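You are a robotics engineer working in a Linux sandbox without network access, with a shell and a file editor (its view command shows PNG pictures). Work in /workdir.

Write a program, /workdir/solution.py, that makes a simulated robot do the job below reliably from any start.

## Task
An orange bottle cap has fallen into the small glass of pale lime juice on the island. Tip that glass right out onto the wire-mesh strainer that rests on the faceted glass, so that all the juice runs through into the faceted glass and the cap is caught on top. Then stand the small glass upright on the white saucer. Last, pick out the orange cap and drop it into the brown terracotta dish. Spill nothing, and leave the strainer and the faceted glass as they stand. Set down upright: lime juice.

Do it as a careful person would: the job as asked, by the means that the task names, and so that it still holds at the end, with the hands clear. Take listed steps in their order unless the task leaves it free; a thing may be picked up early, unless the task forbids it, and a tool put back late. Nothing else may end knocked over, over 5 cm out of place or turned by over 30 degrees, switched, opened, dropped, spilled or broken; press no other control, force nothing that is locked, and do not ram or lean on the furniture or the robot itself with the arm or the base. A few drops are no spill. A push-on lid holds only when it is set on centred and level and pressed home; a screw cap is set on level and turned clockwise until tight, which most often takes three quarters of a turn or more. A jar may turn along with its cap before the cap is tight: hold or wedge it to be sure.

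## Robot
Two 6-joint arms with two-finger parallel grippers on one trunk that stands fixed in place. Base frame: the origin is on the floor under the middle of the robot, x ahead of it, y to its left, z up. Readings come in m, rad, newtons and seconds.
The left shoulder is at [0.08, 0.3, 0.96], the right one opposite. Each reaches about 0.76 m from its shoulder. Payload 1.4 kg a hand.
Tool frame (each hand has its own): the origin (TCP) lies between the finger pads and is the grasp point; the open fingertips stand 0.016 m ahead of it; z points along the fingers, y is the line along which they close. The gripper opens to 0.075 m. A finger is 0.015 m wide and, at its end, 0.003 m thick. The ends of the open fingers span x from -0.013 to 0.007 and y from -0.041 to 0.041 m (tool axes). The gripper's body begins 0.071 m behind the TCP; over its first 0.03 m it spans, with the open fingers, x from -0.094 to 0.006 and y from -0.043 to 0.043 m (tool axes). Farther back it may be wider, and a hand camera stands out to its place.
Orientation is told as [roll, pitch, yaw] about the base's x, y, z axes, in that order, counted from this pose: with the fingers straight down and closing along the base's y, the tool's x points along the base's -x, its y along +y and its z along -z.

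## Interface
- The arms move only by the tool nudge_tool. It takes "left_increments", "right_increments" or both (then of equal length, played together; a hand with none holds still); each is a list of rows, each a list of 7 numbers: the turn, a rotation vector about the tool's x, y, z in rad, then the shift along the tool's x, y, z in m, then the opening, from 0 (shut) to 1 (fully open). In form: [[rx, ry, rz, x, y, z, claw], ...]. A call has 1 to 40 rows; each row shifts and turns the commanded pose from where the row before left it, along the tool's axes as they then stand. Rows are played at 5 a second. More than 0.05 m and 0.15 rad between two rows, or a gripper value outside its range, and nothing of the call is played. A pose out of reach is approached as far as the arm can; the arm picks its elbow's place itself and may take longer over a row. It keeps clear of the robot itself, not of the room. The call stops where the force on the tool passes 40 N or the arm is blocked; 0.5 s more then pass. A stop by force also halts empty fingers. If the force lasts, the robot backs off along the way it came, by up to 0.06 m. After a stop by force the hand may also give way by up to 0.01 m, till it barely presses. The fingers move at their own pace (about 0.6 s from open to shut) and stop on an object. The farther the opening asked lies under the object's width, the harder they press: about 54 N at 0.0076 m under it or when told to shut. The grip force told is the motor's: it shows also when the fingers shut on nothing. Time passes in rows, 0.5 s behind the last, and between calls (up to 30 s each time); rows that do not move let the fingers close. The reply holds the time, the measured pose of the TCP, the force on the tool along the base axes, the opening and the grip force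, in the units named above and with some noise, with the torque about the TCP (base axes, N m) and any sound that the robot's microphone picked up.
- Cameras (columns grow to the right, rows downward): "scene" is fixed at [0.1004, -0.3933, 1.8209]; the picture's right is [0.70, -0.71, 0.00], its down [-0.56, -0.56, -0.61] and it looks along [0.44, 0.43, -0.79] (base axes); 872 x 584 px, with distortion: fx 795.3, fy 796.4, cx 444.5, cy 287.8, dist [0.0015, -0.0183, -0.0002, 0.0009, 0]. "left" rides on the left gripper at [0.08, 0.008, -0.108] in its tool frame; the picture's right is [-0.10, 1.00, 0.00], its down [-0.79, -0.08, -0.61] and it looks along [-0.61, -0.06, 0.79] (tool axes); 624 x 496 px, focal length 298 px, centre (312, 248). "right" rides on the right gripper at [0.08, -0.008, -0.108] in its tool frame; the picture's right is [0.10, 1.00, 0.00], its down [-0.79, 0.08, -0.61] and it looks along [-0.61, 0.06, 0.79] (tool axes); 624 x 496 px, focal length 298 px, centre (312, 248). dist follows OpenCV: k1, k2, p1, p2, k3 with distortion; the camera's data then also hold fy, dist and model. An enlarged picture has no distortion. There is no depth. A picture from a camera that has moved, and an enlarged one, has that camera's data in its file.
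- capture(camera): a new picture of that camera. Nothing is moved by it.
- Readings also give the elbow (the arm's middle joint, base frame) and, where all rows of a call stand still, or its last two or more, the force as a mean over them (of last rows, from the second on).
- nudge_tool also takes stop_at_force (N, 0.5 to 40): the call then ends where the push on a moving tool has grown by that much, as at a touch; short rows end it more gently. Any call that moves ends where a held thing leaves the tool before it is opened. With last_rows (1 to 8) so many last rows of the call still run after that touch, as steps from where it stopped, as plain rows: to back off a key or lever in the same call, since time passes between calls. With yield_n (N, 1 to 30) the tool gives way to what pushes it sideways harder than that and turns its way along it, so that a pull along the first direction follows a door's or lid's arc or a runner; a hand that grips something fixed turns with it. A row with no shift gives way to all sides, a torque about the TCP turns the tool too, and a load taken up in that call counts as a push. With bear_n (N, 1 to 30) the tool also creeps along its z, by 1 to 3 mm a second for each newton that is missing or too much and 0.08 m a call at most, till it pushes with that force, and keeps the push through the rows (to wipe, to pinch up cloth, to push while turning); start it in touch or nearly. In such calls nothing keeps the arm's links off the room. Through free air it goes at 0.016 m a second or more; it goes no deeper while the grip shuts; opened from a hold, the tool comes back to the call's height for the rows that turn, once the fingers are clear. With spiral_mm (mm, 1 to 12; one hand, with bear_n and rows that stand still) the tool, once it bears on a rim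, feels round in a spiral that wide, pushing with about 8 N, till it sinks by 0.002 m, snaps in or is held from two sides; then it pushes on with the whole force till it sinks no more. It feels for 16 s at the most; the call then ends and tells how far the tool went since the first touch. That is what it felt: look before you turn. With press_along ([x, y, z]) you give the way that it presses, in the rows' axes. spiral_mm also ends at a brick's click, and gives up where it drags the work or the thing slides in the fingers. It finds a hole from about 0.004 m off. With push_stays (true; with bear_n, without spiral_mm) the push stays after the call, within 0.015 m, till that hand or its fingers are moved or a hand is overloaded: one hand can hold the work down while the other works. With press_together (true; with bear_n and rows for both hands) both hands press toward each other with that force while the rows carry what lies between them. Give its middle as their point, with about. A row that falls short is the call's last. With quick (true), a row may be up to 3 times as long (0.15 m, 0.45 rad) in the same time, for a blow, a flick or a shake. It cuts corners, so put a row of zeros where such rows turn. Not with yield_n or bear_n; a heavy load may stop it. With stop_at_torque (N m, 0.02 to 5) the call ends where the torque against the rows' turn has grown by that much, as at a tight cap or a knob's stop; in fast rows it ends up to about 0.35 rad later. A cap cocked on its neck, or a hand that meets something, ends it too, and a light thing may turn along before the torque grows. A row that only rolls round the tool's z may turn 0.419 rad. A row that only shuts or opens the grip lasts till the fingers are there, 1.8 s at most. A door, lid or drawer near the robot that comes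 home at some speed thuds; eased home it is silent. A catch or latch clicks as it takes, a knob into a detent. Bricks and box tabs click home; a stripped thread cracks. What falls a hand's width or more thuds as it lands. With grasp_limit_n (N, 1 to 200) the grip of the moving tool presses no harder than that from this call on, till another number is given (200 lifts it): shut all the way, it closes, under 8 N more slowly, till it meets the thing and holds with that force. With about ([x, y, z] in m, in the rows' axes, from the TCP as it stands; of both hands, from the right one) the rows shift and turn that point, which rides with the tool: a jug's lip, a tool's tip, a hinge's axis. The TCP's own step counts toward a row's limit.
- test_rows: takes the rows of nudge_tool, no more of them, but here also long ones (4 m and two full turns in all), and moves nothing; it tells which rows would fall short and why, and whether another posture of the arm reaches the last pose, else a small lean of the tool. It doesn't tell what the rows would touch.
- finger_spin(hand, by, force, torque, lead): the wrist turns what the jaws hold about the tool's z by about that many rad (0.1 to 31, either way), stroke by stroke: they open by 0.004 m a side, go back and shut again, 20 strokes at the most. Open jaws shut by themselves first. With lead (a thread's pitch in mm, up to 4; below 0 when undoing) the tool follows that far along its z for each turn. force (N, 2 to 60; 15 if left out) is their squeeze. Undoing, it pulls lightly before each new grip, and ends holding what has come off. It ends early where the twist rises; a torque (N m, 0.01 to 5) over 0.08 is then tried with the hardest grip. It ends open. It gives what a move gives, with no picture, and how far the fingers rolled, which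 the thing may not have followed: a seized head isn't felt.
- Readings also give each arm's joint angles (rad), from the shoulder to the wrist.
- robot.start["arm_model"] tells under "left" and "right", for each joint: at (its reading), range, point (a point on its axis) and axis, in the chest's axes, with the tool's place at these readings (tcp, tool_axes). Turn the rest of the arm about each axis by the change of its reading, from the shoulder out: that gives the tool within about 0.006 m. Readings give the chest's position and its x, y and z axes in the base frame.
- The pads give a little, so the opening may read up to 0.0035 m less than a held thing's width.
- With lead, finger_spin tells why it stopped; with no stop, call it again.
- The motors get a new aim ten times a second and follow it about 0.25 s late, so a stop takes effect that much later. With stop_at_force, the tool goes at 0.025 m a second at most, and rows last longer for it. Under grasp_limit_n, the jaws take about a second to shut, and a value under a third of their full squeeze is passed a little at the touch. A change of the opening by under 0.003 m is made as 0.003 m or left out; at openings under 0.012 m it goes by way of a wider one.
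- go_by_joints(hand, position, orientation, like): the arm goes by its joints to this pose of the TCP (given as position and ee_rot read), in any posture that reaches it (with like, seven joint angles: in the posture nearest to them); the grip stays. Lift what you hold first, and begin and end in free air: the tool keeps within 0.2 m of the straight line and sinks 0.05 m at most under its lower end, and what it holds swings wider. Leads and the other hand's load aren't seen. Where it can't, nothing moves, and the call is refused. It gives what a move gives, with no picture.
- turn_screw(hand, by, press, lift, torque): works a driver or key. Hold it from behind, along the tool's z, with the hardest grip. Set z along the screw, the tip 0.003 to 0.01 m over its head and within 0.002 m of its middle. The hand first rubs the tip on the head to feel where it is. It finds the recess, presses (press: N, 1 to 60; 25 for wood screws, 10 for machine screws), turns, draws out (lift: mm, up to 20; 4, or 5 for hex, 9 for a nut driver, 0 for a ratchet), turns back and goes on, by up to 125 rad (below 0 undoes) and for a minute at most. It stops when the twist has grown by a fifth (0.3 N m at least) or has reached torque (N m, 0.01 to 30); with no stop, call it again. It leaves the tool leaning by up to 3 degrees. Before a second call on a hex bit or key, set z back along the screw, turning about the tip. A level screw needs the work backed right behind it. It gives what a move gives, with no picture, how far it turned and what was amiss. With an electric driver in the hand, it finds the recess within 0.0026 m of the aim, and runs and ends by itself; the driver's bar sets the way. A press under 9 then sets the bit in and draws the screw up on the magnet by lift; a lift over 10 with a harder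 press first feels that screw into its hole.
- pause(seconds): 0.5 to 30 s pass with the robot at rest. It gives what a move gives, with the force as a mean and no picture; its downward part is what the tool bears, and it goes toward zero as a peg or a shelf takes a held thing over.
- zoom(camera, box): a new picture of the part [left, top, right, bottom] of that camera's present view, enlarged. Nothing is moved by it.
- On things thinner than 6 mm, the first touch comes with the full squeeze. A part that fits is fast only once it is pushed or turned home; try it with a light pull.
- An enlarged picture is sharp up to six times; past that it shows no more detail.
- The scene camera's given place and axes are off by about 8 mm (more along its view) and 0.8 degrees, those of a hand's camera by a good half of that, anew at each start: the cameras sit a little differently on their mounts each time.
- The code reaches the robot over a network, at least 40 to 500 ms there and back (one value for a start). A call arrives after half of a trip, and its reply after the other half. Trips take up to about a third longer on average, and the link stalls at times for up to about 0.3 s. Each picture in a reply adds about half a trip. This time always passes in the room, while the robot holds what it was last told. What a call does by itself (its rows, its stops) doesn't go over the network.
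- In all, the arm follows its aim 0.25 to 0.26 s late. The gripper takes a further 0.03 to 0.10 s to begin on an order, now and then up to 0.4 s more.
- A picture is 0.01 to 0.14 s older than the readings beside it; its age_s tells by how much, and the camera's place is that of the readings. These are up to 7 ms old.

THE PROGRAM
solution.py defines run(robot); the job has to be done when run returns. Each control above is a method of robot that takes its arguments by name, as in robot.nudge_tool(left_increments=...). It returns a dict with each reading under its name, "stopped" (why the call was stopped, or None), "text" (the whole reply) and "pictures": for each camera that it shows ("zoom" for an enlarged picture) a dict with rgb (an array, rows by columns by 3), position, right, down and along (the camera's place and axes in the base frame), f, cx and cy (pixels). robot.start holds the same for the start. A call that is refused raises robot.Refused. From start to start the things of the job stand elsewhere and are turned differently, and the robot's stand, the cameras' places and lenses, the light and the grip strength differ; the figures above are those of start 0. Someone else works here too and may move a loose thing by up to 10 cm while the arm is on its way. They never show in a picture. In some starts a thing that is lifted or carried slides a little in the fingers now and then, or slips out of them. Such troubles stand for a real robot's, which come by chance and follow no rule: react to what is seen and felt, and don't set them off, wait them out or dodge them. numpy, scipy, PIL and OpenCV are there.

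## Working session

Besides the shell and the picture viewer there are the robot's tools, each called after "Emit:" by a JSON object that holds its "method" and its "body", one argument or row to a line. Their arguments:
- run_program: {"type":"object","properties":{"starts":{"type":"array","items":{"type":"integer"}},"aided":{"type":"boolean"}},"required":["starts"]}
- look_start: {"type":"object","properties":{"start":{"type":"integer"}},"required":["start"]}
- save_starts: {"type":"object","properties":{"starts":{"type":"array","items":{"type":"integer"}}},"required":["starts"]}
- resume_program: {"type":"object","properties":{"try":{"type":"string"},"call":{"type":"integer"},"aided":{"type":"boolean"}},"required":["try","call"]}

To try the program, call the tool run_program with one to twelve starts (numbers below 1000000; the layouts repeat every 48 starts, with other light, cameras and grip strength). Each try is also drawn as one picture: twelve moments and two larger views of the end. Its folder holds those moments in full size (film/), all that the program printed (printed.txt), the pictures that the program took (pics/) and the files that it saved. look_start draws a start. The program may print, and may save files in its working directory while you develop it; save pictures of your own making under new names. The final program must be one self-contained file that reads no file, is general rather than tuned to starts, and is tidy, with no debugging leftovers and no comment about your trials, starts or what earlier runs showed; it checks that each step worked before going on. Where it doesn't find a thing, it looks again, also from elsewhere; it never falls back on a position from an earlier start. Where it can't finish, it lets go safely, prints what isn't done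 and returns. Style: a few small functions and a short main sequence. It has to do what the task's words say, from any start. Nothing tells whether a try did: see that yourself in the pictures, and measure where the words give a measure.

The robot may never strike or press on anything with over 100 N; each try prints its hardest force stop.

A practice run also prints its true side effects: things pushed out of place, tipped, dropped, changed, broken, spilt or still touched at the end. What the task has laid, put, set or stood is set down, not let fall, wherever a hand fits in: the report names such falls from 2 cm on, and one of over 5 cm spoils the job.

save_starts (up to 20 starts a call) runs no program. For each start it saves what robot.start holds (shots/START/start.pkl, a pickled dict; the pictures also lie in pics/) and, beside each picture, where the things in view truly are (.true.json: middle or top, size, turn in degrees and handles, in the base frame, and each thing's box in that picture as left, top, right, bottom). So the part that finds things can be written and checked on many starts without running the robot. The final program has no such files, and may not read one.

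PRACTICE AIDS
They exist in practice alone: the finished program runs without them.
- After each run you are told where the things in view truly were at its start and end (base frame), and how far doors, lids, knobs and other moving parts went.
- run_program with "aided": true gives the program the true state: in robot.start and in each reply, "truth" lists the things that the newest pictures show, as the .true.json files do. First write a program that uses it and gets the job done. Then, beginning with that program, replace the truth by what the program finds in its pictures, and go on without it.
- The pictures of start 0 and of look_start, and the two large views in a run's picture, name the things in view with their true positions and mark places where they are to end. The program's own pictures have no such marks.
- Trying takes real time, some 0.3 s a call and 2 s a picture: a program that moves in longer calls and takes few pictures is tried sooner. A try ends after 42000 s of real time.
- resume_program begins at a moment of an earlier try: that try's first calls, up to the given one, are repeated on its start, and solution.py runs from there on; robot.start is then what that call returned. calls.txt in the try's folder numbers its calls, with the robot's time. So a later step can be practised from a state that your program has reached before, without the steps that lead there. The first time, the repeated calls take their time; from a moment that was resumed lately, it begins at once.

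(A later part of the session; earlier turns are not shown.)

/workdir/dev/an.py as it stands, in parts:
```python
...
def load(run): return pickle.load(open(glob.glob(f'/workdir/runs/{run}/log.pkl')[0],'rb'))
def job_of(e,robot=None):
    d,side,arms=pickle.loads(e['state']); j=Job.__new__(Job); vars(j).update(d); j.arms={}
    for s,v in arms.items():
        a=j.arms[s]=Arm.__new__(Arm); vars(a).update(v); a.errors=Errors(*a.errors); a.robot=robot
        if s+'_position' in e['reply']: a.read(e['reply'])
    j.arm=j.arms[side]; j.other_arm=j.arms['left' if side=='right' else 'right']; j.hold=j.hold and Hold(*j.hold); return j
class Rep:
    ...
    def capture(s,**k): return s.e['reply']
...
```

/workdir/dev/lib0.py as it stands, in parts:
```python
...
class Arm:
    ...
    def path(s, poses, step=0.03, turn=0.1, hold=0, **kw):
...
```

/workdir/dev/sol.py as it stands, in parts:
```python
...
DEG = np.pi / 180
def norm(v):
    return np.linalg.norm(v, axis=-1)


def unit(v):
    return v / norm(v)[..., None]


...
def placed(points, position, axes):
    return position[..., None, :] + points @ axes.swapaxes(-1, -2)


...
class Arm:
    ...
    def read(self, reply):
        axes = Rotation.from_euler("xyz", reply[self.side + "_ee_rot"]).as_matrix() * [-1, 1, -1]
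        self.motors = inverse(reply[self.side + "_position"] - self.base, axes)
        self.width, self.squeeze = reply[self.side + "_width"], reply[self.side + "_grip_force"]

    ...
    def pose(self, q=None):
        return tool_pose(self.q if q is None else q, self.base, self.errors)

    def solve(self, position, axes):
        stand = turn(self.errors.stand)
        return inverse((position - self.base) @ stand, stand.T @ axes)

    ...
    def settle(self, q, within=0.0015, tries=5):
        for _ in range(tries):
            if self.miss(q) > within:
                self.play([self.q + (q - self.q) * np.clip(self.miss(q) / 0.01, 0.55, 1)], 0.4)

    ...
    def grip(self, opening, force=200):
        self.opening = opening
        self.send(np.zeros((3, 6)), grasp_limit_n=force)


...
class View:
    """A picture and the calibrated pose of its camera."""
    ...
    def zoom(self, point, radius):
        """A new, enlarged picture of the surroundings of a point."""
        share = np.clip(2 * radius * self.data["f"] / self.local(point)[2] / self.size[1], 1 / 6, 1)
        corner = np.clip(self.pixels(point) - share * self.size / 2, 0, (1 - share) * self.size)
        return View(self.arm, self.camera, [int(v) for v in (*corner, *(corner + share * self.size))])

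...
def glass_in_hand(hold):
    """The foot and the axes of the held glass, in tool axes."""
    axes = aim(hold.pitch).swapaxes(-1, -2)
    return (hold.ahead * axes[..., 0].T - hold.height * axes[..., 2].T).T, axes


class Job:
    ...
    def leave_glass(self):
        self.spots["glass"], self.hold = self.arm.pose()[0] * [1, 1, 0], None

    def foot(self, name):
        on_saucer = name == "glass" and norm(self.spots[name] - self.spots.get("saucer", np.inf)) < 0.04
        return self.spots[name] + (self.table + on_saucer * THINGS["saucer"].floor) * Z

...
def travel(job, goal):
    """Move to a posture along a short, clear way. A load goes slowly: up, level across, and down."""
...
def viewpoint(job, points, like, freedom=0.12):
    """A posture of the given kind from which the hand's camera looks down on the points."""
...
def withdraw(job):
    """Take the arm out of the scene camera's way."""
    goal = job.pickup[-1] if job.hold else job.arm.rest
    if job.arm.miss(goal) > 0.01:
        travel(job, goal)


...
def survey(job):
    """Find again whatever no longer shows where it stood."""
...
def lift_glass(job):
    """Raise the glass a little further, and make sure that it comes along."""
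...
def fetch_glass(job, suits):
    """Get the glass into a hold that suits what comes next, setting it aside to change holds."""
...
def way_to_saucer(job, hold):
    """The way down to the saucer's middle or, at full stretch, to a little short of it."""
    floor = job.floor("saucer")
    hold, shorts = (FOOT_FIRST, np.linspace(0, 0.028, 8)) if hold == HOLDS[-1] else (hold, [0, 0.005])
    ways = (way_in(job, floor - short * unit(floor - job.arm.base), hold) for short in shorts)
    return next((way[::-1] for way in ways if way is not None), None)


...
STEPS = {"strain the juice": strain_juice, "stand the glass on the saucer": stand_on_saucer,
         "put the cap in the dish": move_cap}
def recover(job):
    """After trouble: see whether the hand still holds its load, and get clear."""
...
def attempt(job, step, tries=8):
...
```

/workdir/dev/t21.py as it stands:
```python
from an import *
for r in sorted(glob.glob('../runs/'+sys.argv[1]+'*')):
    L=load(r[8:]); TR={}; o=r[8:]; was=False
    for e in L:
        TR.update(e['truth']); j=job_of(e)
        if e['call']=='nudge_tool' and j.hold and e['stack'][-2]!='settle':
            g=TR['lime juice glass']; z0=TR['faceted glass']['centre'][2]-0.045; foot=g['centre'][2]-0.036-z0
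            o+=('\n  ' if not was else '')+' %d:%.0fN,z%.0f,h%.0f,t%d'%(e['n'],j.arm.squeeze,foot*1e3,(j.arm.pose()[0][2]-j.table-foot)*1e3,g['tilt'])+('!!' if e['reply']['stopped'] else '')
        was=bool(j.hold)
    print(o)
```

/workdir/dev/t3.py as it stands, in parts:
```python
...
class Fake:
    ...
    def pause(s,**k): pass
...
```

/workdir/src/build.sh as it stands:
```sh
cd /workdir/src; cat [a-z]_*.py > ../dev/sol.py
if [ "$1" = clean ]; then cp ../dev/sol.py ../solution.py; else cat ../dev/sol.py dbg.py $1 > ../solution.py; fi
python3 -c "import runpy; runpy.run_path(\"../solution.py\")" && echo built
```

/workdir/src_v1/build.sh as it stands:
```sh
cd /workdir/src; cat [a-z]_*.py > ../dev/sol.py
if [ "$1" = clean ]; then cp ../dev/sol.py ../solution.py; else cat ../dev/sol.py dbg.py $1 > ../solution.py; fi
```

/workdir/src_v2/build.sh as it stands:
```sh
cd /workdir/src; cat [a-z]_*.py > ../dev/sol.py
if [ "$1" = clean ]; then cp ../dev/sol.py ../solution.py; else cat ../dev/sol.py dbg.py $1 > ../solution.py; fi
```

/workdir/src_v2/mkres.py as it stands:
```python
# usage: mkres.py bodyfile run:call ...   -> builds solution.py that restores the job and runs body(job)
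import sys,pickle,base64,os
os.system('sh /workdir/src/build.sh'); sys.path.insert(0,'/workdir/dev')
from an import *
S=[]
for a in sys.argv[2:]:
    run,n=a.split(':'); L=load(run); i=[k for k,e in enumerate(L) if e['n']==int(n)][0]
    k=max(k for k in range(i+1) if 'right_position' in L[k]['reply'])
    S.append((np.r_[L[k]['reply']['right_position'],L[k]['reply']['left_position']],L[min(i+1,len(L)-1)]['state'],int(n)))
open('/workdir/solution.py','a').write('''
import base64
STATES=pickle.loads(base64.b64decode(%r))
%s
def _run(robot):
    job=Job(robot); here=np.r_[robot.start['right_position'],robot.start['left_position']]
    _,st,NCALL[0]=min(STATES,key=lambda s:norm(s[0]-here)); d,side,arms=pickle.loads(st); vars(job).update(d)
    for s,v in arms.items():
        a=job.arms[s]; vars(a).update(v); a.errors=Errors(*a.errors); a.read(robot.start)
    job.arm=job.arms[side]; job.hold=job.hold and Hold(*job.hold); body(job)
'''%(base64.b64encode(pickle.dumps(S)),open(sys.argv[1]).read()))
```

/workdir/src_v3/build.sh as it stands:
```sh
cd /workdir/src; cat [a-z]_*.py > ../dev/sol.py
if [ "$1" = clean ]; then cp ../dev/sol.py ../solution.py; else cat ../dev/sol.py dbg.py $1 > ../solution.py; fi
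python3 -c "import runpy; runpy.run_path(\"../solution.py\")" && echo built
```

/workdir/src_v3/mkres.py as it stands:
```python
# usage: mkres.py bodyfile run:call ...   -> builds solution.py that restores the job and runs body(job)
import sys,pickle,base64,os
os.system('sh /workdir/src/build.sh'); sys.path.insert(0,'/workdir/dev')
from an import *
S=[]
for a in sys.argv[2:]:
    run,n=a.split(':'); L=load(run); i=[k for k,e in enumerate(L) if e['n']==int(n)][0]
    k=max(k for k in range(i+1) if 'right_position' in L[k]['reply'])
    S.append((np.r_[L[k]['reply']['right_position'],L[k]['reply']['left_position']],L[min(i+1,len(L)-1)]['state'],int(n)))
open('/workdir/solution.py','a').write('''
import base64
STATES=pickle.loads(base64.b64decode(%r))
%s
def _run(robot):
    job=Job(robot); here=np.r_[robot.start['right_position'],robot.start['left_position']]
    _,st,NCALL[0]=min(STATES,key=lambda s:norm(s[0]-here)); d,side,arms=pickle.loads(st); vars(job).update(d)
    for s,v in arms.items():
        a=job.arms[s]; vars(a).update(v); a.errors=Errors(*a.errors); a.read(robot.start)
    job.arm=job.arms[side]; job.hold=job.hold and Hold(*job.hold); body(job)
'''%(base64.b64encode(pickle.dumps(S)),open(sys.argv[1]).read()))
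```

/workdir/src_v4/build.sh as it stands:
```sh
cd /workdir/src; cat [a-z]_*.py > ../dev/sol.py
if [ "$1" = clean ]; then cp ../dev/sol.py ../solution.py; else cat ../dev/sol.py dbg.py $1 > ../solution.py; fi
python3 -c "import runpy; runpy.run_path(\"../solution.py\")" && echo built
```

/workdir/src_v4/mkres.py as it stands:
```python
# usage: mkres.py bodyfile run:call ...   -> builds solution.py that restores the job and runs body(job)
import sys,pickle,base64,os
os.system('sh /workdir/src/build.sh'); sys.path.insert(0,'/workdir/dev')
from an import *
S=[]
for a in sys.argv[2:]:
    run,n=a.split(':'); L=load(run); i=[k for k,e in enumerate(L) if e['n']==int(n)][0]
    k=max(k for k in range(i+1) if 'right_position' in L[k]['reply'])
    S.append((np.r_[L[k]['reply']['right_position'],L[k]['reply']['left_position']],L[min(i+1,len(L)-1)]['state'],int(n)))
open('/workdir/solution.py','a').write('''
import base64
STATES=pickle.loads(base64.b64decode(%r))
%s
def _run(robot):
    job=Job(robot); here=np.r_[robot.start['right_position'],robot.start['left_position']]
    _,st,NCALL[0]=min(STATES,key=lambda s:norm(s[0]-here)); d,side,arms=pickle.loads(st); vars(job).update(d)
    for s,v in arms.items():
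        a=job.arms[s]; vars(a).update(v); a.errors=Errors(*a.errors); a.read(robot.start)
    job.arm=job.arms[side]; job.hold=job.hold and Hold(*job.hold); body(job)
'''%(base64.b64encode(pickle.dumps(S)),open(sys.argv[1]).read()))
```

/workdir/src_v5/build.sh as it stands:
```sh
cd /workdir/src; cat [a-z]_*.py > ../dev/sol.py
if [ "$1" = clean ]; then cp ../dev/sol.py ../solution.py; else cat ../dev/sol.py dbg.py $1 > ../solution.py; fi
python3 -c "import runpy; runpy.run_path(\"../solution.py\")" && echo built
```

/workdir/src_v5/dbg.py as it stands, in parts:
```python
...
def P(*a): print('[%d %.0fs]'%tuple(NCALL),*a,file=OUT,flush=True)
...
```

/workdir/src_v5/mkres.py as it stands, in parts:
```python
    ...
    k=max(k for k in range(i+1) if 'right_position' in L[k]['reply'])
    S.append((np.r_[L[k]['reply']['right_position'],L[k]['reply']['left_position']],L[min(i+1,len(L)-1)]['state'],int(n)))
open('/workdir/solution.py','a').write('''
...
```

Emit:
{"method": "run_program", "body": {
  "starts": [1005,1009],
  "aided": true
}}

```text
start 1005: the program ran to its end; ended at 275 s after 162 calls; force stops 0; side effects: none; picture: runs/038_start1005/film.png
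truly, at the start (base frame, m): lime juice glass middle [0.446, -0.213, 0.953], turned -87.0 degrees; faceted glass middle [0.48, -0.033, 0.962], turned -29.0 degrees; salt saucer top [0.63, -0.259, 0.923], turned 170.0 degrees; terracotta dish middle [0.53, 0.253, 0.937], turned 22.0 degrees; saucer middle [0.63, -0.259, 0.927], turned 170.0 degrees; right island unit drawer middle [0.633, -0.583, 0.78], slid to 0.0 (shut 0.0, open 0.475); tea strainer middle [0.48, 0.016, 1.009], turned -89.0 degrees; top left island unit drawer middle [0.571, 0.575, 0.78], slid to 0.0 (shut 0.0, open 0.475); right middle island unit door middle [0.412, -0.159, 0.51], turned to 0.0 degrees (shut 0.0, open 108.0)
truly, at the end (base frame, m): lime juice glass middle [0.633, -0.259, 0.959], turned -98.0 degrees; faceted glass middle [0.48, -0.033, 0.962], turned -29.0 degrees; salt saucer top [0.63, -0.259, 0.923], turned 170.0 degrees; bottle cap middle [0.539, 0.267, 0.939], turned 49.0 degrees; terracotta dish middle [0.53, 0.253, 0.937], turned 22.0 degrees
truly, parts that move: right island unit drawer slides from 0 (shut) to 475 (open) mm: 0 at the start, 0 to 0 on the way, 0 at the end; top left island unit drawer slides from 0 (shut) to 475 (open) mm: 0 at the start, 0 to 0 on the way, 0 at the end; right middle island unit door turns from 0 (shut) to 108 (open) degrees: 0 at the start, 0 to 0 on the way, 0 at the end

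start 1009: the program ran to its end; ended at 323 s after 179 calls; force stops 0; side effects: none; picture: runs/038_start1009/film.png
truly, at the start (base frame, m): lime juice glass middle [0.538, -0.262, 0.952], turned -90.0 degrees; faceted glass middle [0.601, -0.04, 0.961], turned -68.0 degrees; salt saucer top [0.717, -0.362, 0.922], turned -86.0 degrees; bottle cap middle [0.538, -0.261, 0.934], turned -90.0 degrees; terracotta dish middle [0.645, 0.131, 0.936], turned -96.0 degrees; top left island unit drawer middle [0.712, 0.517, 0.778], slid to 0.0 (shut 0.0, open 0.475); tea strainer middle [0.631, -0.002, 1.007], turned -128.0 degrees; saucer middle [0.717, -0.362, 0.926], turned -86.0 degrees; right middle island unit door middle [0.507, -0.205, 0.508], turned to 0.0 degrees (shut 0.0, open 108.0)
truly, at the end (base frame, m): lime juice glass middle [0.718, -0.361, 0.958], turned -108.0 degrees; faceted glass middle [0.601, -0.04, 0.961], turned -68.0 degrees; bottle cap middle [0.66, 0.137, 0.938], turned 37.0 degrees; terracotta dish middle [0.645, 0.131, 0.936], turned -96.0 degrees
truly, parts that move: top left island unit drawer slides from 0 (shut) to 475 (open) mm: 0 at the start, 0 to 0 on the way, 0 at the end; right middle island unit door turns from 0 (shut) to 108 (open) degrees: 0 at the start, 0 to 0 on the way, 0 at the end
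Trouble: the fingers slid up the glass.
```

```bash
cd /workdir/dev && python3 t21.py 038; grep -h "take_glass\|REPLY" ../runs/038*/dbg.txt | cut -c1-260
```

```text
038_start1005
   46:22N,z5,h37,t2 48:22N,z12,h37,t1 51:22N,z117,h37,t22 52:22N,z121,h36,t21 56:22N,z105,h38,t40 59:22N,z96,h39,t55 60:22N,z95,h41,t68 61:22N,z96,h41,t80 62:21N,z98,h41,t92 63:22N,z101,h43,t100 64:22N,z105,h42,t110 65:22N,z104,h43,t120 66:21N,z104,h43,t130 68:21N,z135,h43,t130 69:20N,z120,h37,t22 70:20N,z93,h39,t17 77:20N,z15,h37,t1 78:20N,z1,h35,t1 81:20N,z1,h35,t1
   97:22N,z17,h45,t1 101:21N,z39,h46,t3 105:20N,z8,h44,t3
038_start1009
   42:20N,z1,h37,t3 44:13N,z1,h61,t4
   70:20N,z5,h34,t3 72:21N,z18,h35,t0 74:20N,z124,h33,t20 78:20N,z109,h34,t40 81:20N,z97,h41,t55 82:20N,z92,h41,t68 83:20N,z96,h40,t80 84:19N,z99,h40,t92 85:20N,z103,h40,t101 86:19N,z109,h38,t110 87:19N,z106,h38,t120 88:19N,z112,h38,t130 90:19N,z140,h38,t131 91:19N,z114,h41,t21 92:19N,z92,h41,t3 98:18N,z11,h41,t3 99:18N,z1,h40,t4 100:19N,z1,h42,t4
   116:20N,z14,h45,t1 119:20N,z39,h42,t1 123:21N,z9,h41,t1
[47 76s] take_glass (10, 0.058)
[99 175s] take_glass (31, 0.0575)
[43 82s] take_glass (10, 0.0583)
[71 126s] take_glass (10, 0.0578)
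[117 220s] take_glass (31, 0.0576)
```

```bash
cd /workdir && cat > solution.py <<'E'
def run(robot):
    s=robot.start
    print(s['right_position'],s['right_ee_rot'],s['right_width'],s['right_grip_force'],[l for l in s['text'].split('\n') if 'ound' in l])
    for i in range(2):
        r=robot.capture(camera='scene')
        print([(x['centre'],x['tilt']) for x in r['truth'] if x['name']=='lime juice glass'])
        robot.pause(seconds=1)
E
```

```text
(no output)
```

Emit:
{"method": "resume_program", "body": {
  "try": "037_start1005",
  "call": 113,
  "aided": true
}}

```text
start 1005: the program ran to its end; ended at 197 s after 4 calls; force stops 0; side effects: lime glass is still touched; picture: runs/039_start1005/film.png
truly, at the start (base frame, m): lime juice glass middle [0.446, -0.213, 0.953], turned -87.0 degrees; faceted glass middle [0.48, -0.033, 0.962], turned -29.0 degrees; salt saucer top [0.63, -0.259, 0.923], turned 170.0 degrees; terracotta dish middle [0.53, 0.253, 0.937], turned 22.0 degrees; saucer middle [0.63, -0.259, 0.927], turned 170.0 degrees; right island unit drawer middle [0.633, -0.583, 0.78], slid to 0.0 (shut 0.0, open 0.475); tea strainer middle [0.48, 0.016, 1.009], turned -89.0 degrees; top left island unit drawer middle [0.571, 0.575, 0.78], slid to 0.0 (shut 0.0, open 0.475); right middle island unit door middle [0.412, -0.159, 0.51], turned to 0.0 degrees (shut 0.0, open 108.0)
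truly, at the end (base frame, m): lime juice glass middle [0.482, -0.26, 0.991], turned -80.0 degrees; faceted glass middle [0.48, -0.033, 0.962], turned -29.0 degrees; salt saucer top [0.63, -0.259, 0.923], turned 170.0 degrees; bottle cap middle [0.486, -0.032, 0.995], turned 18.0 degrees; terracotta dish middle [0.53, 0.253, 0.937], turned 22.0 degrees; saucer middle [0.63, -0.259, 0.927], turned 170.0 degrees; tea strainer middle [0.479, 0.016, 1.009], turned -90.0 degrees; shaker cap middle [0.851, -0.159, 1.003], turned -87.0 degrees; shaker strainer top middle [0.851, -0.158, 0.955], turned -87.0 degrees; martini glass middle [0.865, -0.332, 1.0], turned 73.0 degrees; lime half middle [0.804, -0.549, 0.948], turned -87.0 degrees
truly, parts that move: right island unit drawer slides from 0 (shut) to 475 (open) mm: 0 at the start, 0 to 0 on the way, 0 at the end; top left island unit drawer slides from 0 (shut) to 475 (open) mm: 0 at the start, 0 to 0 on the way, 0 at the end; right middle island unit door turns from 0 (shut) to 108 (open) degrees: 0 at the start, 0 to 0 on the way, 0 at the end
[0.4793, -0.26, 1.0033] [-0.092, -1.093, 0.19] 0.0584 21.5 []
[([0.482, -0.26, 0.991], 2)]
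[([0.482, -0.26, 0.991], 2)]
```

Emit:
{"method": "resume_program", "body": {
  "try": "037_start1005",
  "call": 114,
  "aided": true
}}

```text
start 1005: the program ran to its end; ended at 200 s after 4 calls; force stops 0; side effects: lime glass tipped; picture: runs/040_start1005/film.png
truly, at the start (base frame, m): lime juice glass middle [0.446, -0.213, 0.953], turned -87.0 degrees; faceted glass middle [0.48, -0.033, 0.962], turned -29.0 degrees; salt saucer top [0.63, -0.259, 0.923], turned 170.0 degrees; terracotta dish middle [0.53, 0.253, 0.937], turned 22.0 degrees; saucer middle [0.63, -0.259, 0.927], turned 170.0 degrees; right island unit drawer middle [0.633, -0.583, 0.78], slid to 0.0 (shut 0.0, open 0.475); tea strainer middle [0.48, 0.016, 1.009], turned -89.0 degrees; top left island unit drawer middle [0.571, 0.575, 0.78], slid to 0.0 (shut 0.0, open 0.475); right middle island unit door middle [0.412, -0.159, 0.51], turned to 0.0 degrees (shut 0.0, open 108.0)
truly, at the end (base frame, m): lime juice glass middle [0.38, -0.177, 0.947], turned 10.0 degrees; faceted glass middle [0.48, -0.033, 0.962], turned -29.0 degrees; salt saucer top [0.631, -0.259, 0.923], turned 170.0 degrees; bottle cap middle [0.486, -0.032, 0.995], turned 18.0 degrees; terracotta dish middle [0.53, 0.253, 0.937], turned 22.0 degrees; saucer middle [0.631, -0.259, 0.927], turned 170.0 degrees; tea strainer middle [0.479, 0.016, 1.009], turned -90.0 degrees; shaker cap middle [0.851, -0.159, 1.003], turned -87.0 degrees; shaker strainer top middle [0.851, -0.158, 0.955], turned -87.0 degrees; martini glass middle [0.865, -0.332, 1.0], turned 73.0 degrees; lime half middle [0.804, -0.549, 0.948], turned -87.0 degrees; martini glass middle [0.98, -0.321, 1.0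], turned -107.0 degrees
truly, parts that move: right island unit drawer slides from 0 (shut) to 475 (open) mm: 0 at the start, 0 to 0 on the way, 0 at the end; top left island unit drawer slides from 0 (shut) to 475 (open) mm: 0 at the start, 0 to 0 on the way, 0 at the end; right middle island unit door turns from 0 (shut) to 108 (open) degrees: 0 at the start, 0 to 0 on the way, 0 at the end
[0.5467, -0.2586, 1.0165] [-0.091, -1.095, 0.183] 0.055 0.0 []
[([0.481, -0.173, 0.947], 78)]
[([0.38, -0.177, 0.947], 78)]
```

Emit:
{"method": "resume_program", "body": {
  "try": "037_start1009",
  "call": 99,
  "aided": true
}}

```text
start 1009: the program ran to its end; ended at 192 s after 4 calls; force stops 0; side effects: lime glass is still touched; picture: runs/041_start1009/film.png
truly, at the start (base frame, m): lime juice glass middle [0.538, -0.262, 0.952], turned -90.0 degrees; faceted glass middle [0.601, -0.04, 0.961], turned -68.0 degrees; salt saucer top [0.717, -0.362, 0.922], turned -86.0 degrees; bottle cap middle [0.538, -0.261, 0.934], turned -90.0 degrees; terracotta dish middle [0.645, 0.131, 0.936], turned -96.0 degrees; top left island unit drawer middle [0.712, 0.517, 0.778], slid to 0.0 (shut 0.0, open 0.475); tea strainer middle [0.631, -0.002, 1.007], turned -128.0 degrees; saucer middle [0.717, -0.362, 0.926], turned -86.0 degrees; right middle island unit door middle [0.507, -0.205, 0.508], turned to 0.0 degrees (shut 0.0, open 108.0)
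truly, at the end (base frame, m): lime juice glass middle [0.534, -0.264, 0.989], turned -94.0 degrees; faceted glass middle [0.601, -0.04, 0.961], turned -68.0 degrees; salt saucer top [0.717, -0.362, 0.922], turned -86.0 degrees; bottle cap middle [0.605, -0.043, 0.993], turned 39.0 degrees; terracotta dish middle [0.645, 0.131, 0.936], turned -96.0 degrees; saucer middle [0.717, -0.362, 0.926], turned -86.0 degrees; tea strainer middle [0.631, -0.001, 1.007], turned -129.0 degrees; shaker cap middle [0.945, -0.232, 1.002], turned -90.0 degrees; shaker strainer top middle [0.946, -0.232, 0.953], turned -90.0 degrees; martini glass middle [0.949, -0.407, 0.999], turned 70.0 degrees
truly, parts that move: top left island unit drawer slides from 0 (shut) to 475 (open) mm: 0 at the start, 0 to 0 on the way, 0 at the end; right middle island unit door turns from 0 (shut) to 108 (open) degrees: 0 at the start, 0 to 0 on the way, 0 at the end; right island unit drawer slides from 0 (shut) to 475 (open) mm: 0 at the start, 0 to 0 on the way, 0 at the end
[0.5352, -0.2644, 0.9985] [-0.042, -1.08, 0.124] 0.0576 20.4 []
[]
[]
```

Emit:
{"method": "resume_program", "body": {
  "try": "037_start1009",
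  "call": 100,
  "aided": true
}}

```text
start 1009: the program ran to its end; ended at 195 s after 4 calls; force stops 0; side effects: lime glass tipped; picture: runs/042_start1009/film.png
truly, at the start (base frame, m): lime juice glass middle [0.538, -0.262, 0.952], turned -90.0 degrees; faceted glass middle [0.601, -0.04, 0.961], turned -68.0 degrees; salt saucer top [0.717, -0.362, 0.922], turned -86.0 degrees; bottle cap middle [0.538, -0.261, 0.934], turned -90.0 degrees; terracotta dish middle [0.645, 0.131, 0.936], turned -96.0 degrees; top left island unit drawer middle [0.712, 0.517, 0.778], slid to 0.0 (shut 0.0, open 0.475); tea strainer middle [0.631, -0.002, 1.007], turned -128.0 degrees; saucer middle [0.717, -0.362, 0.926], turned -86.0 degrees; right middle island unit door middle [0.507, -0.205, 0.508], turned to 0.0 degrees (shut 0.0, open 108.0)
truly, at the end (base frame, m): lime juice glass middle [0.667, -0.254, 0.946], turned -61.0 degrees; faceted glass middle [0.601, -0.04, 0.961], turned -68.0 degrees; salt saucer top [0.717, -0.362, 0.922], turned -86.0 degrees; bottle cap middle [0.605, -0.043, 0.993], turned 39.0 degrees; terracotta dish middle [0.645, 0.131, 0.936], turned -96.0 degrees; saucer middle [0.717, -0.362, 0.926], turned -86.0 degrees; tea strainer middle [0.631, -0.001, 1.007], turned -129.0 degrees; shaker cap middle [0.945, -0.232, 1.002], turned -90.0 degrees; shaker strainer top middle [0.946, -0.232, 0.953], turned -90.0 degrees; martini glass middle [0.949, -0.407, 0.999], turned 70.0 degrees; lime half middle [0.875, -0.619, 0.946], turned -90.0 degrees; martini glass middle [1.065, -0.403, 0.999], turned -110.0 degrees
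truly, parts that move: top left island unit drawer slides from 0 (shut) to 475 (open) mm: 0 at the start, 0 to 0 on the way, 0 at the end; right middle island unit door turns from 0 (shut) to 108 (open) degrees: 0 at the start, 0 to 0 on the way, 0 at the end
[0.6472, -0.3115, 1.0221] [-0.04, -1.082, 0.021] 0.0538 0.0 []
[([0.667, -0.254, 0.946], 78)]
[([0.667, -0.254, 0.946], 78)]
```

```bash
cd /workdir/dev && cat > t25.py <<'E'
from an import *
import os
for r in sorted(glob.glob('../runs/0[23]*')):
    if not os.path.exists(r+'/log.pkl'): continue
    t=open(r+'/dbg.txt').read()
    if 'left the tool' not in t and 'slid up' not in t: continue
    try: L=load(r[8:])
    except Exception as ex: print(r,'x'); continue
    TR={}; last=None
    for i,e in enumerate(L):
        TR.update(e['truth'])
        try: j=job_of(e)
        except Exception: break
        if e['call']=='nudge_tool' and e['reply']['stopped'] and 'left the' in e['reply']['stopped']:
            g=None
            for k in L[i:i+12]: g=k['truth'].get('lime juice glass',g)
            p=j.arm.pose()[0]
            print(r[8:],e['n'],'/'.join(e['stack'][:3]),'hold',j.hold and round(j.hold.pitch/DEG),'empt',getattr(j,'emptied',0),'foot %.0f'%((p[2]-j.table-(j.hold.height if j.hold else 0))*1e3),'sauc %.0f'%(norm((p-j.spots['saucer'])[:2])*1e3),'tilt',g and g['tilt'])
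E
python3 t25.py; ls ../runs | cut -c1-3 | uniq -c | tail -24 | tr -s ' ' | tr '\n' ';'; cat ../src/slip.py
```

```text
021_start12 199 attempt/practice/take_cap hold None empt 0 foot 109 sauc 318 tilt 0
021_start28 50 strain_juice/approach/travel hold 5 empt 0 foot 85 sauc 218 tilt 0
021_start28 118 stand_on_saucer/approach/travel hold 31 empt 0 foot 71 sauc 69 tilt 0
021_start29 158 _run_code/attempt/practice hold None empt 0 foot 162 sauc 374 tilt 0
021_start29 185 attempt/practice/take_cap hold None empt 0 foot 126 sauc 367 tilt 0
021_start36 181 attempt/practice/take_cap hold None empt 0 foot 152 sauc 230 tilt 0
021_start44 94 stand_on_saucer/approach/travel hold 31 empt 0 foot 48 sauc 141 tilt 0
021_start44 115 stand_on_saucer/approach/travel hold 31 empt 0 foot 66 sauc 67 tilt 92
022_start44 96 approach/travel/travel hold 31 empt 0 foot 49 sauc 140 tilt 0
022_start44 121 approach/travel/travel hold 31 empt 0 foot 101 sauc 89 tilt 92
023_start28 54 approach/travel/travel hold 5 empt 0 foot 89 sauc 222 tilt 0
023_start28 148 approach/travel/travel hold 31 empt 0 foot 70 sauc 65 tilt 0
025_start43 41 fetch_glass/take_glass/settle hold 5 empt False foot 53 sauc 198 tilt 0
027_start50 198 move_cap/release_cap/follow hold None empt True foot 54 sauc 414 tilt 0
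027_start55 116 approach/approach/travel hold 31 empt True foot 56 sauc 22 tilt 92
028_start55 41 poise/approach/travel hold 10 empt False foot 90 sauc 123 tilt 92
028_start63 65 poise/approach/travel hold 10 empt False foot 101 sauc 194 tilt 92
028_start66 83 stand_on_saucer/fetch_glass/take_glass hold 31 empt True foot 46 sauc 180 tilt 0
033_start55 107 fetch_glass/take_glass/settle hold 10 empt False foot 53 sauc 136 tilt 0
033_start66 71 _run_code/attempt/lifts hold 10 empt False foot 102 sauc 184 tilt 0
 1 014; 1 015; 1 016; 8 017; 1 018; 1 019; 1 020; 8 021; 1 022; 1 023; 8 025; 12 026; 6 027; 10 028; 5 033; 8 034; 8 035; 4 036; 12 037; 2 038; 1 039; 1 040; 1 041; 1 042;CNT=[0]
def lifts(job):
    while CNT[0]<3:
        CNT[0]+=1
        fetch_glass(job,lambda h:True); arm=job.arm
        p,R=arm.pose(); arm.play([arm.solve(p+[-0.01,0,0.05],R)],0.35); arm.play([arm.q-np.eye(6)[0]*0.25],0.35); arm.play([arm.q+np.eye(6)[0]*0.25],0.35)
        withdraw(job); set_down(job,job.pickup)
STEPS.clear(); STEPS['lifts']=lifts
attempt.__defaults__=(3,)
```

```bash
cd /workdir/src && cat > drop.py <<'E'
DS=[0.025,0.04,0.055,0.10,0.067,0.09,0.078]
def drops(job):
    h=[0.03,0.038][int(TR['saucer']['centre'][0]>0.65)]
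    while DS:
        fetch_glass(job,lambda hold:way_to_saucer(job,hold) is not None); lift_glass(job); arm=job.arm
        g=TR['lime juice glass']; P('HELD tilt',g['tilt'])
        d=DS.pop(0); p,R=arm.pose(); f=placed(np.zeros((1,3)),*glass_in_hand(job.hold))[0]
        goal=job.foot('saucer')+d*unit((p-job.foot('saucer'))*[1,1,0])+h*Z
        q=arm.solve(goal-R@f,R); travel(job,q); arm.settle(q)
        job.leave_glass(); arm.grip(arm.width+0.005); arm.robot.pause(seconds=2); recover(job); View(arm,'scene')
        g=TR['lime juice glass']; o=np.array(g['centre'])-TR['saucer']['centre']
        P('DROP h',h,'d',d,'-> d %.0f z %.0f tilt'%(norm(o[:2])*1e3,o[2]*1e3-26),g['tilt'])
        if g['tilt']>50: return
        survey(job); P('SEEN err',(job.foot('glass')+0.026*Z-job.foot('saucer')-o)*1e3)
del STEPS['stand the glass on the saucer'],STEPS['put the cap in the dish']; STEPS['drops']=drops
attempt.__defaults__=(5,)
E
sh build.sh drop.py
```

```text
built
```

Emit:
{"method": "run_program", "body": {
  "starts": [1005,1009,1007,1000],
  "aided": true
}}

```text
start 1005: the program ran to its end; ended at 245 s after 144 calls; force stops 0; side effects: lime glass tipped; picture: runs/043_start1005/film.png
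truly, at the start (base frame, m): lime juice glass middle [0.446, -0.213, 0.953], turned -87.0 degrees; faceted glass middle [0.48, -0.033, 0.962], turned -29.0 degrees; salt saucer top [0.63, -0.259, 0.923], turned 170.0 degrees; terracotta dish middle [0.53, 0.253, 0.937], turned 22.0 degrees; saucer middle [0.63, -0.259, 0.927], turned 170.0 degrees; right island unit drawer middle [0.633, -0.583, 0.78], slid to 0.0 (shut 0.0, open 0.475); tea strainer middle [0.48, 0.016, 1.009], turned -89.0 degrees; top left island unit drawer middle [0.571, 0.575, 0.78], slid to 0.0 (shut 0.0, open 0.475); right middle island unit door middle [0.412, -0.159, 0.51], turned to 0.0 degrees (shut 0.0, open 108.0)
truly, at the end (base frame, m): lime juice glass middle [0.639, -0.268, 0.954], turned -105.0 degrees; faceted glass middle [0.48, -0.033, 0.962], turned -29.0 degrees; salt saucer top [0.63, -0.259, 0.923], turned 171.0 degrees; bottle cap middle [0.483, -0.026, 0.995], turned 46.0 degrees; terracotta dish middle [0.53, 0.253, 0.937], turned 22.0 degrees
truly, parts that move: right island unit drawer slides from 0 (shut) to 475 (open) mm: 0 at the start, 0 to 0 on the way, 0 at the end; top left island unit drawer slides from 0 (shut) to 475 (open) mm: 0 at the start, 0 to 0 on the way, 0 at the end; right middle island unit door turns from 0 (shut) to 108 (open) degrees: 0 at the start, 0 to 0 on the way, 0 at the end

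start 1009: the program ran to its end; ended at 398 s after 241 calls; force stops 0; side effects: lime glass tipped; picture: runs/043_start1009/film.png
truly, at the start (base frame, m): lime juice glass middle [0.538, -0.262, 0.952], turned -90.0 degrees; faceted glass middle [0.601, -0.04, 0.961], turned -68.0 degrees; salt saucer top [0.717, -0.362, 0.922], turned -86.0 degrees; bottle cap middle [0.538, -0.261, 0.934], turned -90.0 degrees; terracotta dish middle [0.645, 0.131, 0.936], turned -96.0 degrees; top left island unit drawer middle [0.712, 0.517, 0.778], slid to 0.0 (shut 0.0, open 0.475); tea strainer middle [0.631, -0.002, 1.007], turned -128.0 degrees; saucer middle [0.717, -0.362, 0.926], turned -86.0 degrees; right middle island unit door middle [0.507, -0.205, 0.508], turned to 0.0 degrees (shut 0.0, open 108.0)
truly, at the end (base frame, m): lime juice glass middle [0.736, -0.373, 0.952], turned -96.0 degrees; faceted glass middle [0.601, -0.04, 0.961], turned -68.0 degrees; salt saucer top [0.717, -0.362, 0.922], turned -86.0 degrees; bottle cap middle [0.603, -0.044, 0.993], turned -16.0 degrees; terracotta dish middle [0.645, 0.131, 0.936], turned -96.0 degrees
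truly, parts that move: top left island unit drawer slides from 0 (shut) to 475 (open) mm: 0 at the start, 0 to 0 on the way, 0 at the end; right middle island unit door turns from 0 (shut) to 108 (open) degrees: 0 at the start, 0 to 0 on the way, 0 at the end

start 1007: the program ran to its end; ended at 259 s after 151 calls; force stops 0; side effects: lime glass tipped; picture: runs/043_start1007/film.png
truly, at the start (base frame, m): lime juice glass middle [0.454, -0.272, 0.959], turned -96.0 degrees; faceted glass middle [0.524, -0.127, 0.968], turned -177.0 degrees; salt saucer top [0.601, -0.348, 0.93], turned 56.0 degrees; terracotta dish middle [0.545, 0.114, 0.943], turned 173.0 degrees; saucer middle [0.601, -0.348, 0.933], turned 56.0 degrees; tea strainer middle [0.55, -0.168, 1.015], turned 123.0 degrees
truly, at the end (base frame, m): lime juice glass middle [0.612, -0.329, 0.96], turned -93.0 degrees; faceted glass middle [0.524, -0.127, 0.968], turned -177.0 degrees; salt saucer top [0.599, -0.348, 0.93], turned 56.0 degrees; bottle cap middle [0.522, -0.124, 1.001], turned -130.0 degrees; terracotta dish middle [0.545, 0.114, 0.943], turned 173.0 degrees
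truly, parts that move: right middle island unit door turns from 0 (shut) to 108 (open) degrees: 0 at the start, 0 to 0 on the way, 0 at the end

start 1000: the program ran to its end; ended at 278 s after 149 calls; force stops 0; side effects: lime glass tipped; picture: runs/043_start1000/film.png
truly, at the start (base frame, m): lime juice glass middle [0.535, -0.131, 0.962], turned -94.0 degrees; faceted glass middle [0.576, 0.08, 0.971], turned -161.0 degrees; salt saucer top [0.663, -0.207, 0.932], turned 171.0 degrees; bottle cap middle [0.535, -0.131, 0.944], turned -94.0 degrees; terracotta dish middle [0.523, 0.245, 0.945], turned 151.0 degrees; saucer middle [0.663, -0.207, 0.936], turned 171.0 degrees; tea strainer middle [0.612, 0.048, 1.017], turned 138.0 degrees; right island unit drawer middle [0.675, -0.522, 0.789], slid to 0.0 (shut 0.0, open 0.475); left middle island unit door middle [0.528, 0.214, 0.518], turned to 0.0 degrees (shut 0.0, open 108.0)
truly, at the end (base frame, m): lime juice glass middle [0.677, -0.202, 0.962], turned -92.0 degrees; faceted glass middle [0.576, 0.08, 0.971], turned -161.0 degrees; salt saucer top [0.662, -0.206, 0.932], turned 170.0 degrees; bottle cap middle [0.577, 0.076, 1.003], turned 89.0 degrees; terracotta dish middle [0.523, 0.245, 0.945], turned 151.0 degrees
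truly, parts that move: right island unit drawer slides from 0 (shut) to 475 (open) mm: 0 at the start, 0 to 0 on the way, 0 at the end; left middle island unit door turns from 0 (shut) to 108 (open) degrees: 0 at the start, 0 to 0 on the way, 0 at the end; right middle island unit door turns from 0 (shut) to 108 (open) degrees: 0 at the start, 0 to 0 on the way, 0 at the end
```

```bash
cd /workdir/runs; for r in 043*; do echo == $r; grep "DROP\|SEEN\|HELD\|TROUBLE\|CRASH" $r/dbg.txt | cut -c1-120; done
```

```text
== 043_start1000
[106 214s] HELD tilt 2
[117 236s] DROP h 0.038 d 0.025 -> d 22 z 6 tilt 0
[120 236s] SEEN err [ 0.6 -1.4  0. ]
[135 256s] HELD tilt 2
[149 278s] DROP h 0.038 d 0.04 -> d 16 z -0 tilt 78
== 043_start1005
[102 185s] HELD tilt 5
[116 209s] DROP h 0.03 d 0.025 -> d 19 z 6 tilt 0
[119 209s] SEEN err [-0.6  0.4  0. ]
[133 227s] HELD tilt 1
[144 244s] DROP h 0.03 d 0.04 -> d 13 z 1 tilt 78
== 043_start1007
[112 202s] HELD tilt 2
[123 222s] DROP h 0.03 d 0.025 -> d 21 z 7 tilt 0
[126 222s] SEEN err [ 0.  -0.2 -1. ]
[141 242s] HELD tilt 2
[151 259s] DROP h 0.03 d 0.04 -> d 23 z 1 tilt 78
== 043_start1009
[112 210s] HELD tilt 1
[121 231s] DROP h 0.038 d 0.025 -> d 23 z 8 tilt 7
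[124 231s] SEEN err [ 4.6 -4.  -2. ]
[139 252s] HELD tilt 5
[151 272s] DROP h 0.038 d 0.04 -> d 34 z 10 tilt 16
[154 272s] SEEN err [ 6.6 -2.9 -4. ]
[169 293s] HELD tilt 14
[182 314s] DROP h 0.038 d 0.055 -> d 18 z 6 tilt 0
[185 314s] SEEN err [ 1.4 -0.7  0. ]
[204 338s] HELD tilt 3
[215 359s] DROP h 0.038 d 0.1 -> d 108 z -0 tilt 0
[216 359s] SEEN err [ 2.8 -0.9  0. ]
[231 378s] HELD tilt 2
[241 397s] DROP h 0.038 d 0.067 -> d 22 z -0 tilt 77
```

```bash
cd /workdir/src && cat > body4.py <<'E'
def body(job):
    withdraw(job); v=View(job.arm,'scene'); g=TR['lime juice glass']; P(g)
    c=np.array(g['centre'])-TR['faceted glass']['centre']+0.045*Z+job.foot('strainer'); v.zoom(c,0.08); v.zoom(c,0.2)
    for side in (1,-1):
        travel(job, viewpoint(job, [c], (0, 0.4, 1.1, 0.7, 0.4 * side, -1.6 * side), 0.4)); View(job.arm, job.arm.side).zoom(c, 0.08)
E
sed -i 's/L\[min(i+1,len(L)-1)\]/L[min(i+1,len(L)-1)]/' mkres.py; python3 mkres.py body4.py 043_start1000:149 043_start1005:144 043_start1007:151 043_start1009:241; grep -n "lime juice" -A14 ../shots/0/pics/000_scene.true.json | head -0; python3 - <<'E'
import sys; sys.path.insert(0,'/workdir/dev')
from an import *
for r in ['043_start1000','043_start1007']:
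    print(load(r)[-1]['truth']['lime juice glass'])
E
```

```text
built
{'name': 'lime juice glass', 'centre': [0.677, -0.202, 0.962], 'size': [0.059, 0.058, 0.072], 'yaw': -92.0, 'tilt': 78, 'foot_top_z': [0.916, 1.008]}
{'name': 'lime juice glass', 'centre': [0.612, -0.329, 0.96], 'size': [0.059, 0.058, 0.072], 'yaw': -93.0, 'tilt': 78, 'foot_top_z': [0.914, 1.005]}
```

Emit:
{"method": "resume_program", "body": {
  "try": "043_start1000",
  "call": 149,
  "aided": true
}}

```text
start 1000: the program ran to its end; ended at 297 s after 10 calls; force stops 0; side effects: lime glass tipped; picture: runs/044_start1000/film.png
truly, at the start (base frame, m): lime juice glass middle [0.535, -0.131, 0.962], turned -94.0 degrees; faceted glass middle [0.576, 0.08, 0.971], turned -161.0 degrees; salt saucer top [0.663, -0.207, 0.932], turned 171.0 degrees; bottle cap middle [0.535, -0.131, 0.944], turned -94.0 degrees; terracotta dish middle [0.523, 0.245, 0.945], turned 151.0 degrees; saucer middle [0.663, -0.207, 0.936], turned 171.0 degrees; tea strainer middle [0.612, 0.048, 1.017], turned 138.0 degrees; right island unit drawer middle [0.675, -0.522, 0.789], slid to 0.0 (shut 0.0, open 0.475); left middle island unit door middle [0.528, 0.214, 0.518], turned to 0.0 degrees (shut 0.0, open 108.0)
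truly, at the end (base frame, m): lime juice glass middle [0.677, -0.202, 0.962], turned -92.0 degrees; faceted glass middle [0.576, 0.08, 0.971], turned -161.0 degrees; salt saucer top [0.662, -0.206, 0.932], turned 170.0 degrees; bottle cap middle [0.577, 0.076, 1.003], turned 89.0 degrees; terracotta dish middle [0.523, 0.245, 0.945], turned 151.0 degrees; saucer middle [0.662, -0.206, 0.936], turned 170.0 degrees; martini glass middle [0.936, -0.302, 1.009], turned 66.0 degrees; shaker cap middle [0.943, -0.128, 1.012], turned -94.0 degrees; lime half middle [0.849, -0.509, 0.956], turned -94.0 degrees; tea strainer middle [0.611, 0.049, 1.017], turned 138.0 degrees; shaker strainer top middle [0.944, -0.127, 0.963], turned -94.0 degrees; lime half middle [0.83, -0.565, 0.956], turned -14.0 degrees; martini glass middle [1.052, -0.305, 1.009], turned -114.0 degrees; lime half middle [0.9, -0.573, 0.956], turned -54.0 degrees; cutting board middle [0.977, -0.484, 0.934], turned -93.0 degrees
truly, parts that move: right island unit drawer slides from 0 (shut) to 475 (open) mm: 0 at the start, 0 to 0 on the way, 0 at the end; left middle island unit door turns from 0 (shut) to 108 (open) degrees: 0 at the start, 0 to 0 on the way, 0 at the end; right middle island unit door turns from 0 (shut) to 108 (open) degrees: 0 at the start, 0 to 0 on the way, 0 at the end
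```

Emit:
{"method": "resume_program", "body": {
  "try": "043_start1009",
  "call": 241,
  "aided": true
}}

```text
start 1009: the program ran to its end; ended at 415 s after 10 calls; force stops 0; side effects: lime glass tipped; picture: runs/045_start1009/film.png
truly, at the start (base frame, m): lime juice glass middle [0.538, -0.262, 0.952], turned -90.0 degrees; faceted glass middle [0.601, -0.04, 0.961], turned -68.0 degrees; salt saucer top [0.717, -0.362, 0.922], turned -86.0 degrees; bottle cap middle [0.538, -0.261, 0.934], turned -90.0 degrees; terracotta dish middle [0.645, 0.131, 0.936], turned -96.0 degrees; top left island unit drawer middle [0.712, 0.517, 0.778], slid to 0.0 (shut 0.0, open 0.475); tea strainer middle [0.631, -0.002, 1.007], turned -128.0 degrees; saucer middle [0.717, -0.362, 0.926], turned -86.0 degrees; right middle island unit door middle [0.507, -0.205, 0.508], turned to 0.0 degrees (shut 0.0, open 108.0)
truly, at the end (base frame, m): lime juice glass middle [0.736, -0.373, 0.952], turned -96.0 degrees; faceted glass middle [0.601, -0.04, 0.961], turned -68.0 degrees; salt saucer top [0.717, -0.362, 0.922], turned -86.0 degrees; bottle cap middle [0.603, -0.044, 0.993], turned -16.0 degrees; terracotta dish middle [0.645, 0.131, 0.936], turned -96.0 degrees; saucer middle [0.717, -0.362, 0.926], turned -86.0 degrees; martini glass middle [0.949, -0.407, 0.999], turned 70.0 degrees; shaker cap middle [0.945, -0.232, 1.002], turned -90.0 degrees; lime half middle [0.875, -0.619, 0.946], turned -90.0 degrees; shaker strainer top middle [0.946, -0.232, 0.953], turned -90.0 degrees; lime half middle [0.859, -0.676, 0.946], turned -10.0 degrees; martini glass middle [1.065, -0.403, 0.999], turned -110.0 degrees; lime half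 middle [0.929, -0.68, 0.946], turned -50.0 degrees; cutting board middle [1.001, -0.586, 0.924], turned -89.0 degrees; tea strainer middle [0.631, -0.002, 1.007], turned -129.0 degrees; lime wheel middle [0.994, -0.68, 0.934], turned -90.0 degrees
truly, parts that move: top left island unit drawer slides from 0 (shut) to 475 (open) mm: 0 at the start, 0 to 0 on the way, 0 at the end; right middle island unit door turns from 0 (shut) to 108 (open) degrees: 0 at the start, 0 to 0 on the way, 0 at the end; right island unit drawer slides from 0 (shut) to 475 (open) mm: 0 at the start, 0 to 0 on the way, 0 at the end
```

```bash
cd /workdir/dev && python3 - <<'E'
from an import *
rows=[]
for r in ['044*','045*']:
    L=load(r); ims=[e['reply']['pictures']['zoom']['rgb'] for e in L if e['call']=='zoom']
    rows.append(np.hstack([cv2.resize(i,(int(i.shape[1]*330/i.shape[0]),330)) for i in (ims[0],ims[2],ims[3])])[:,:1300])
cv2.imwrite('m0.jpg',np.vstack(rows)[...,::-1])
E
```

```text
(no output)
```

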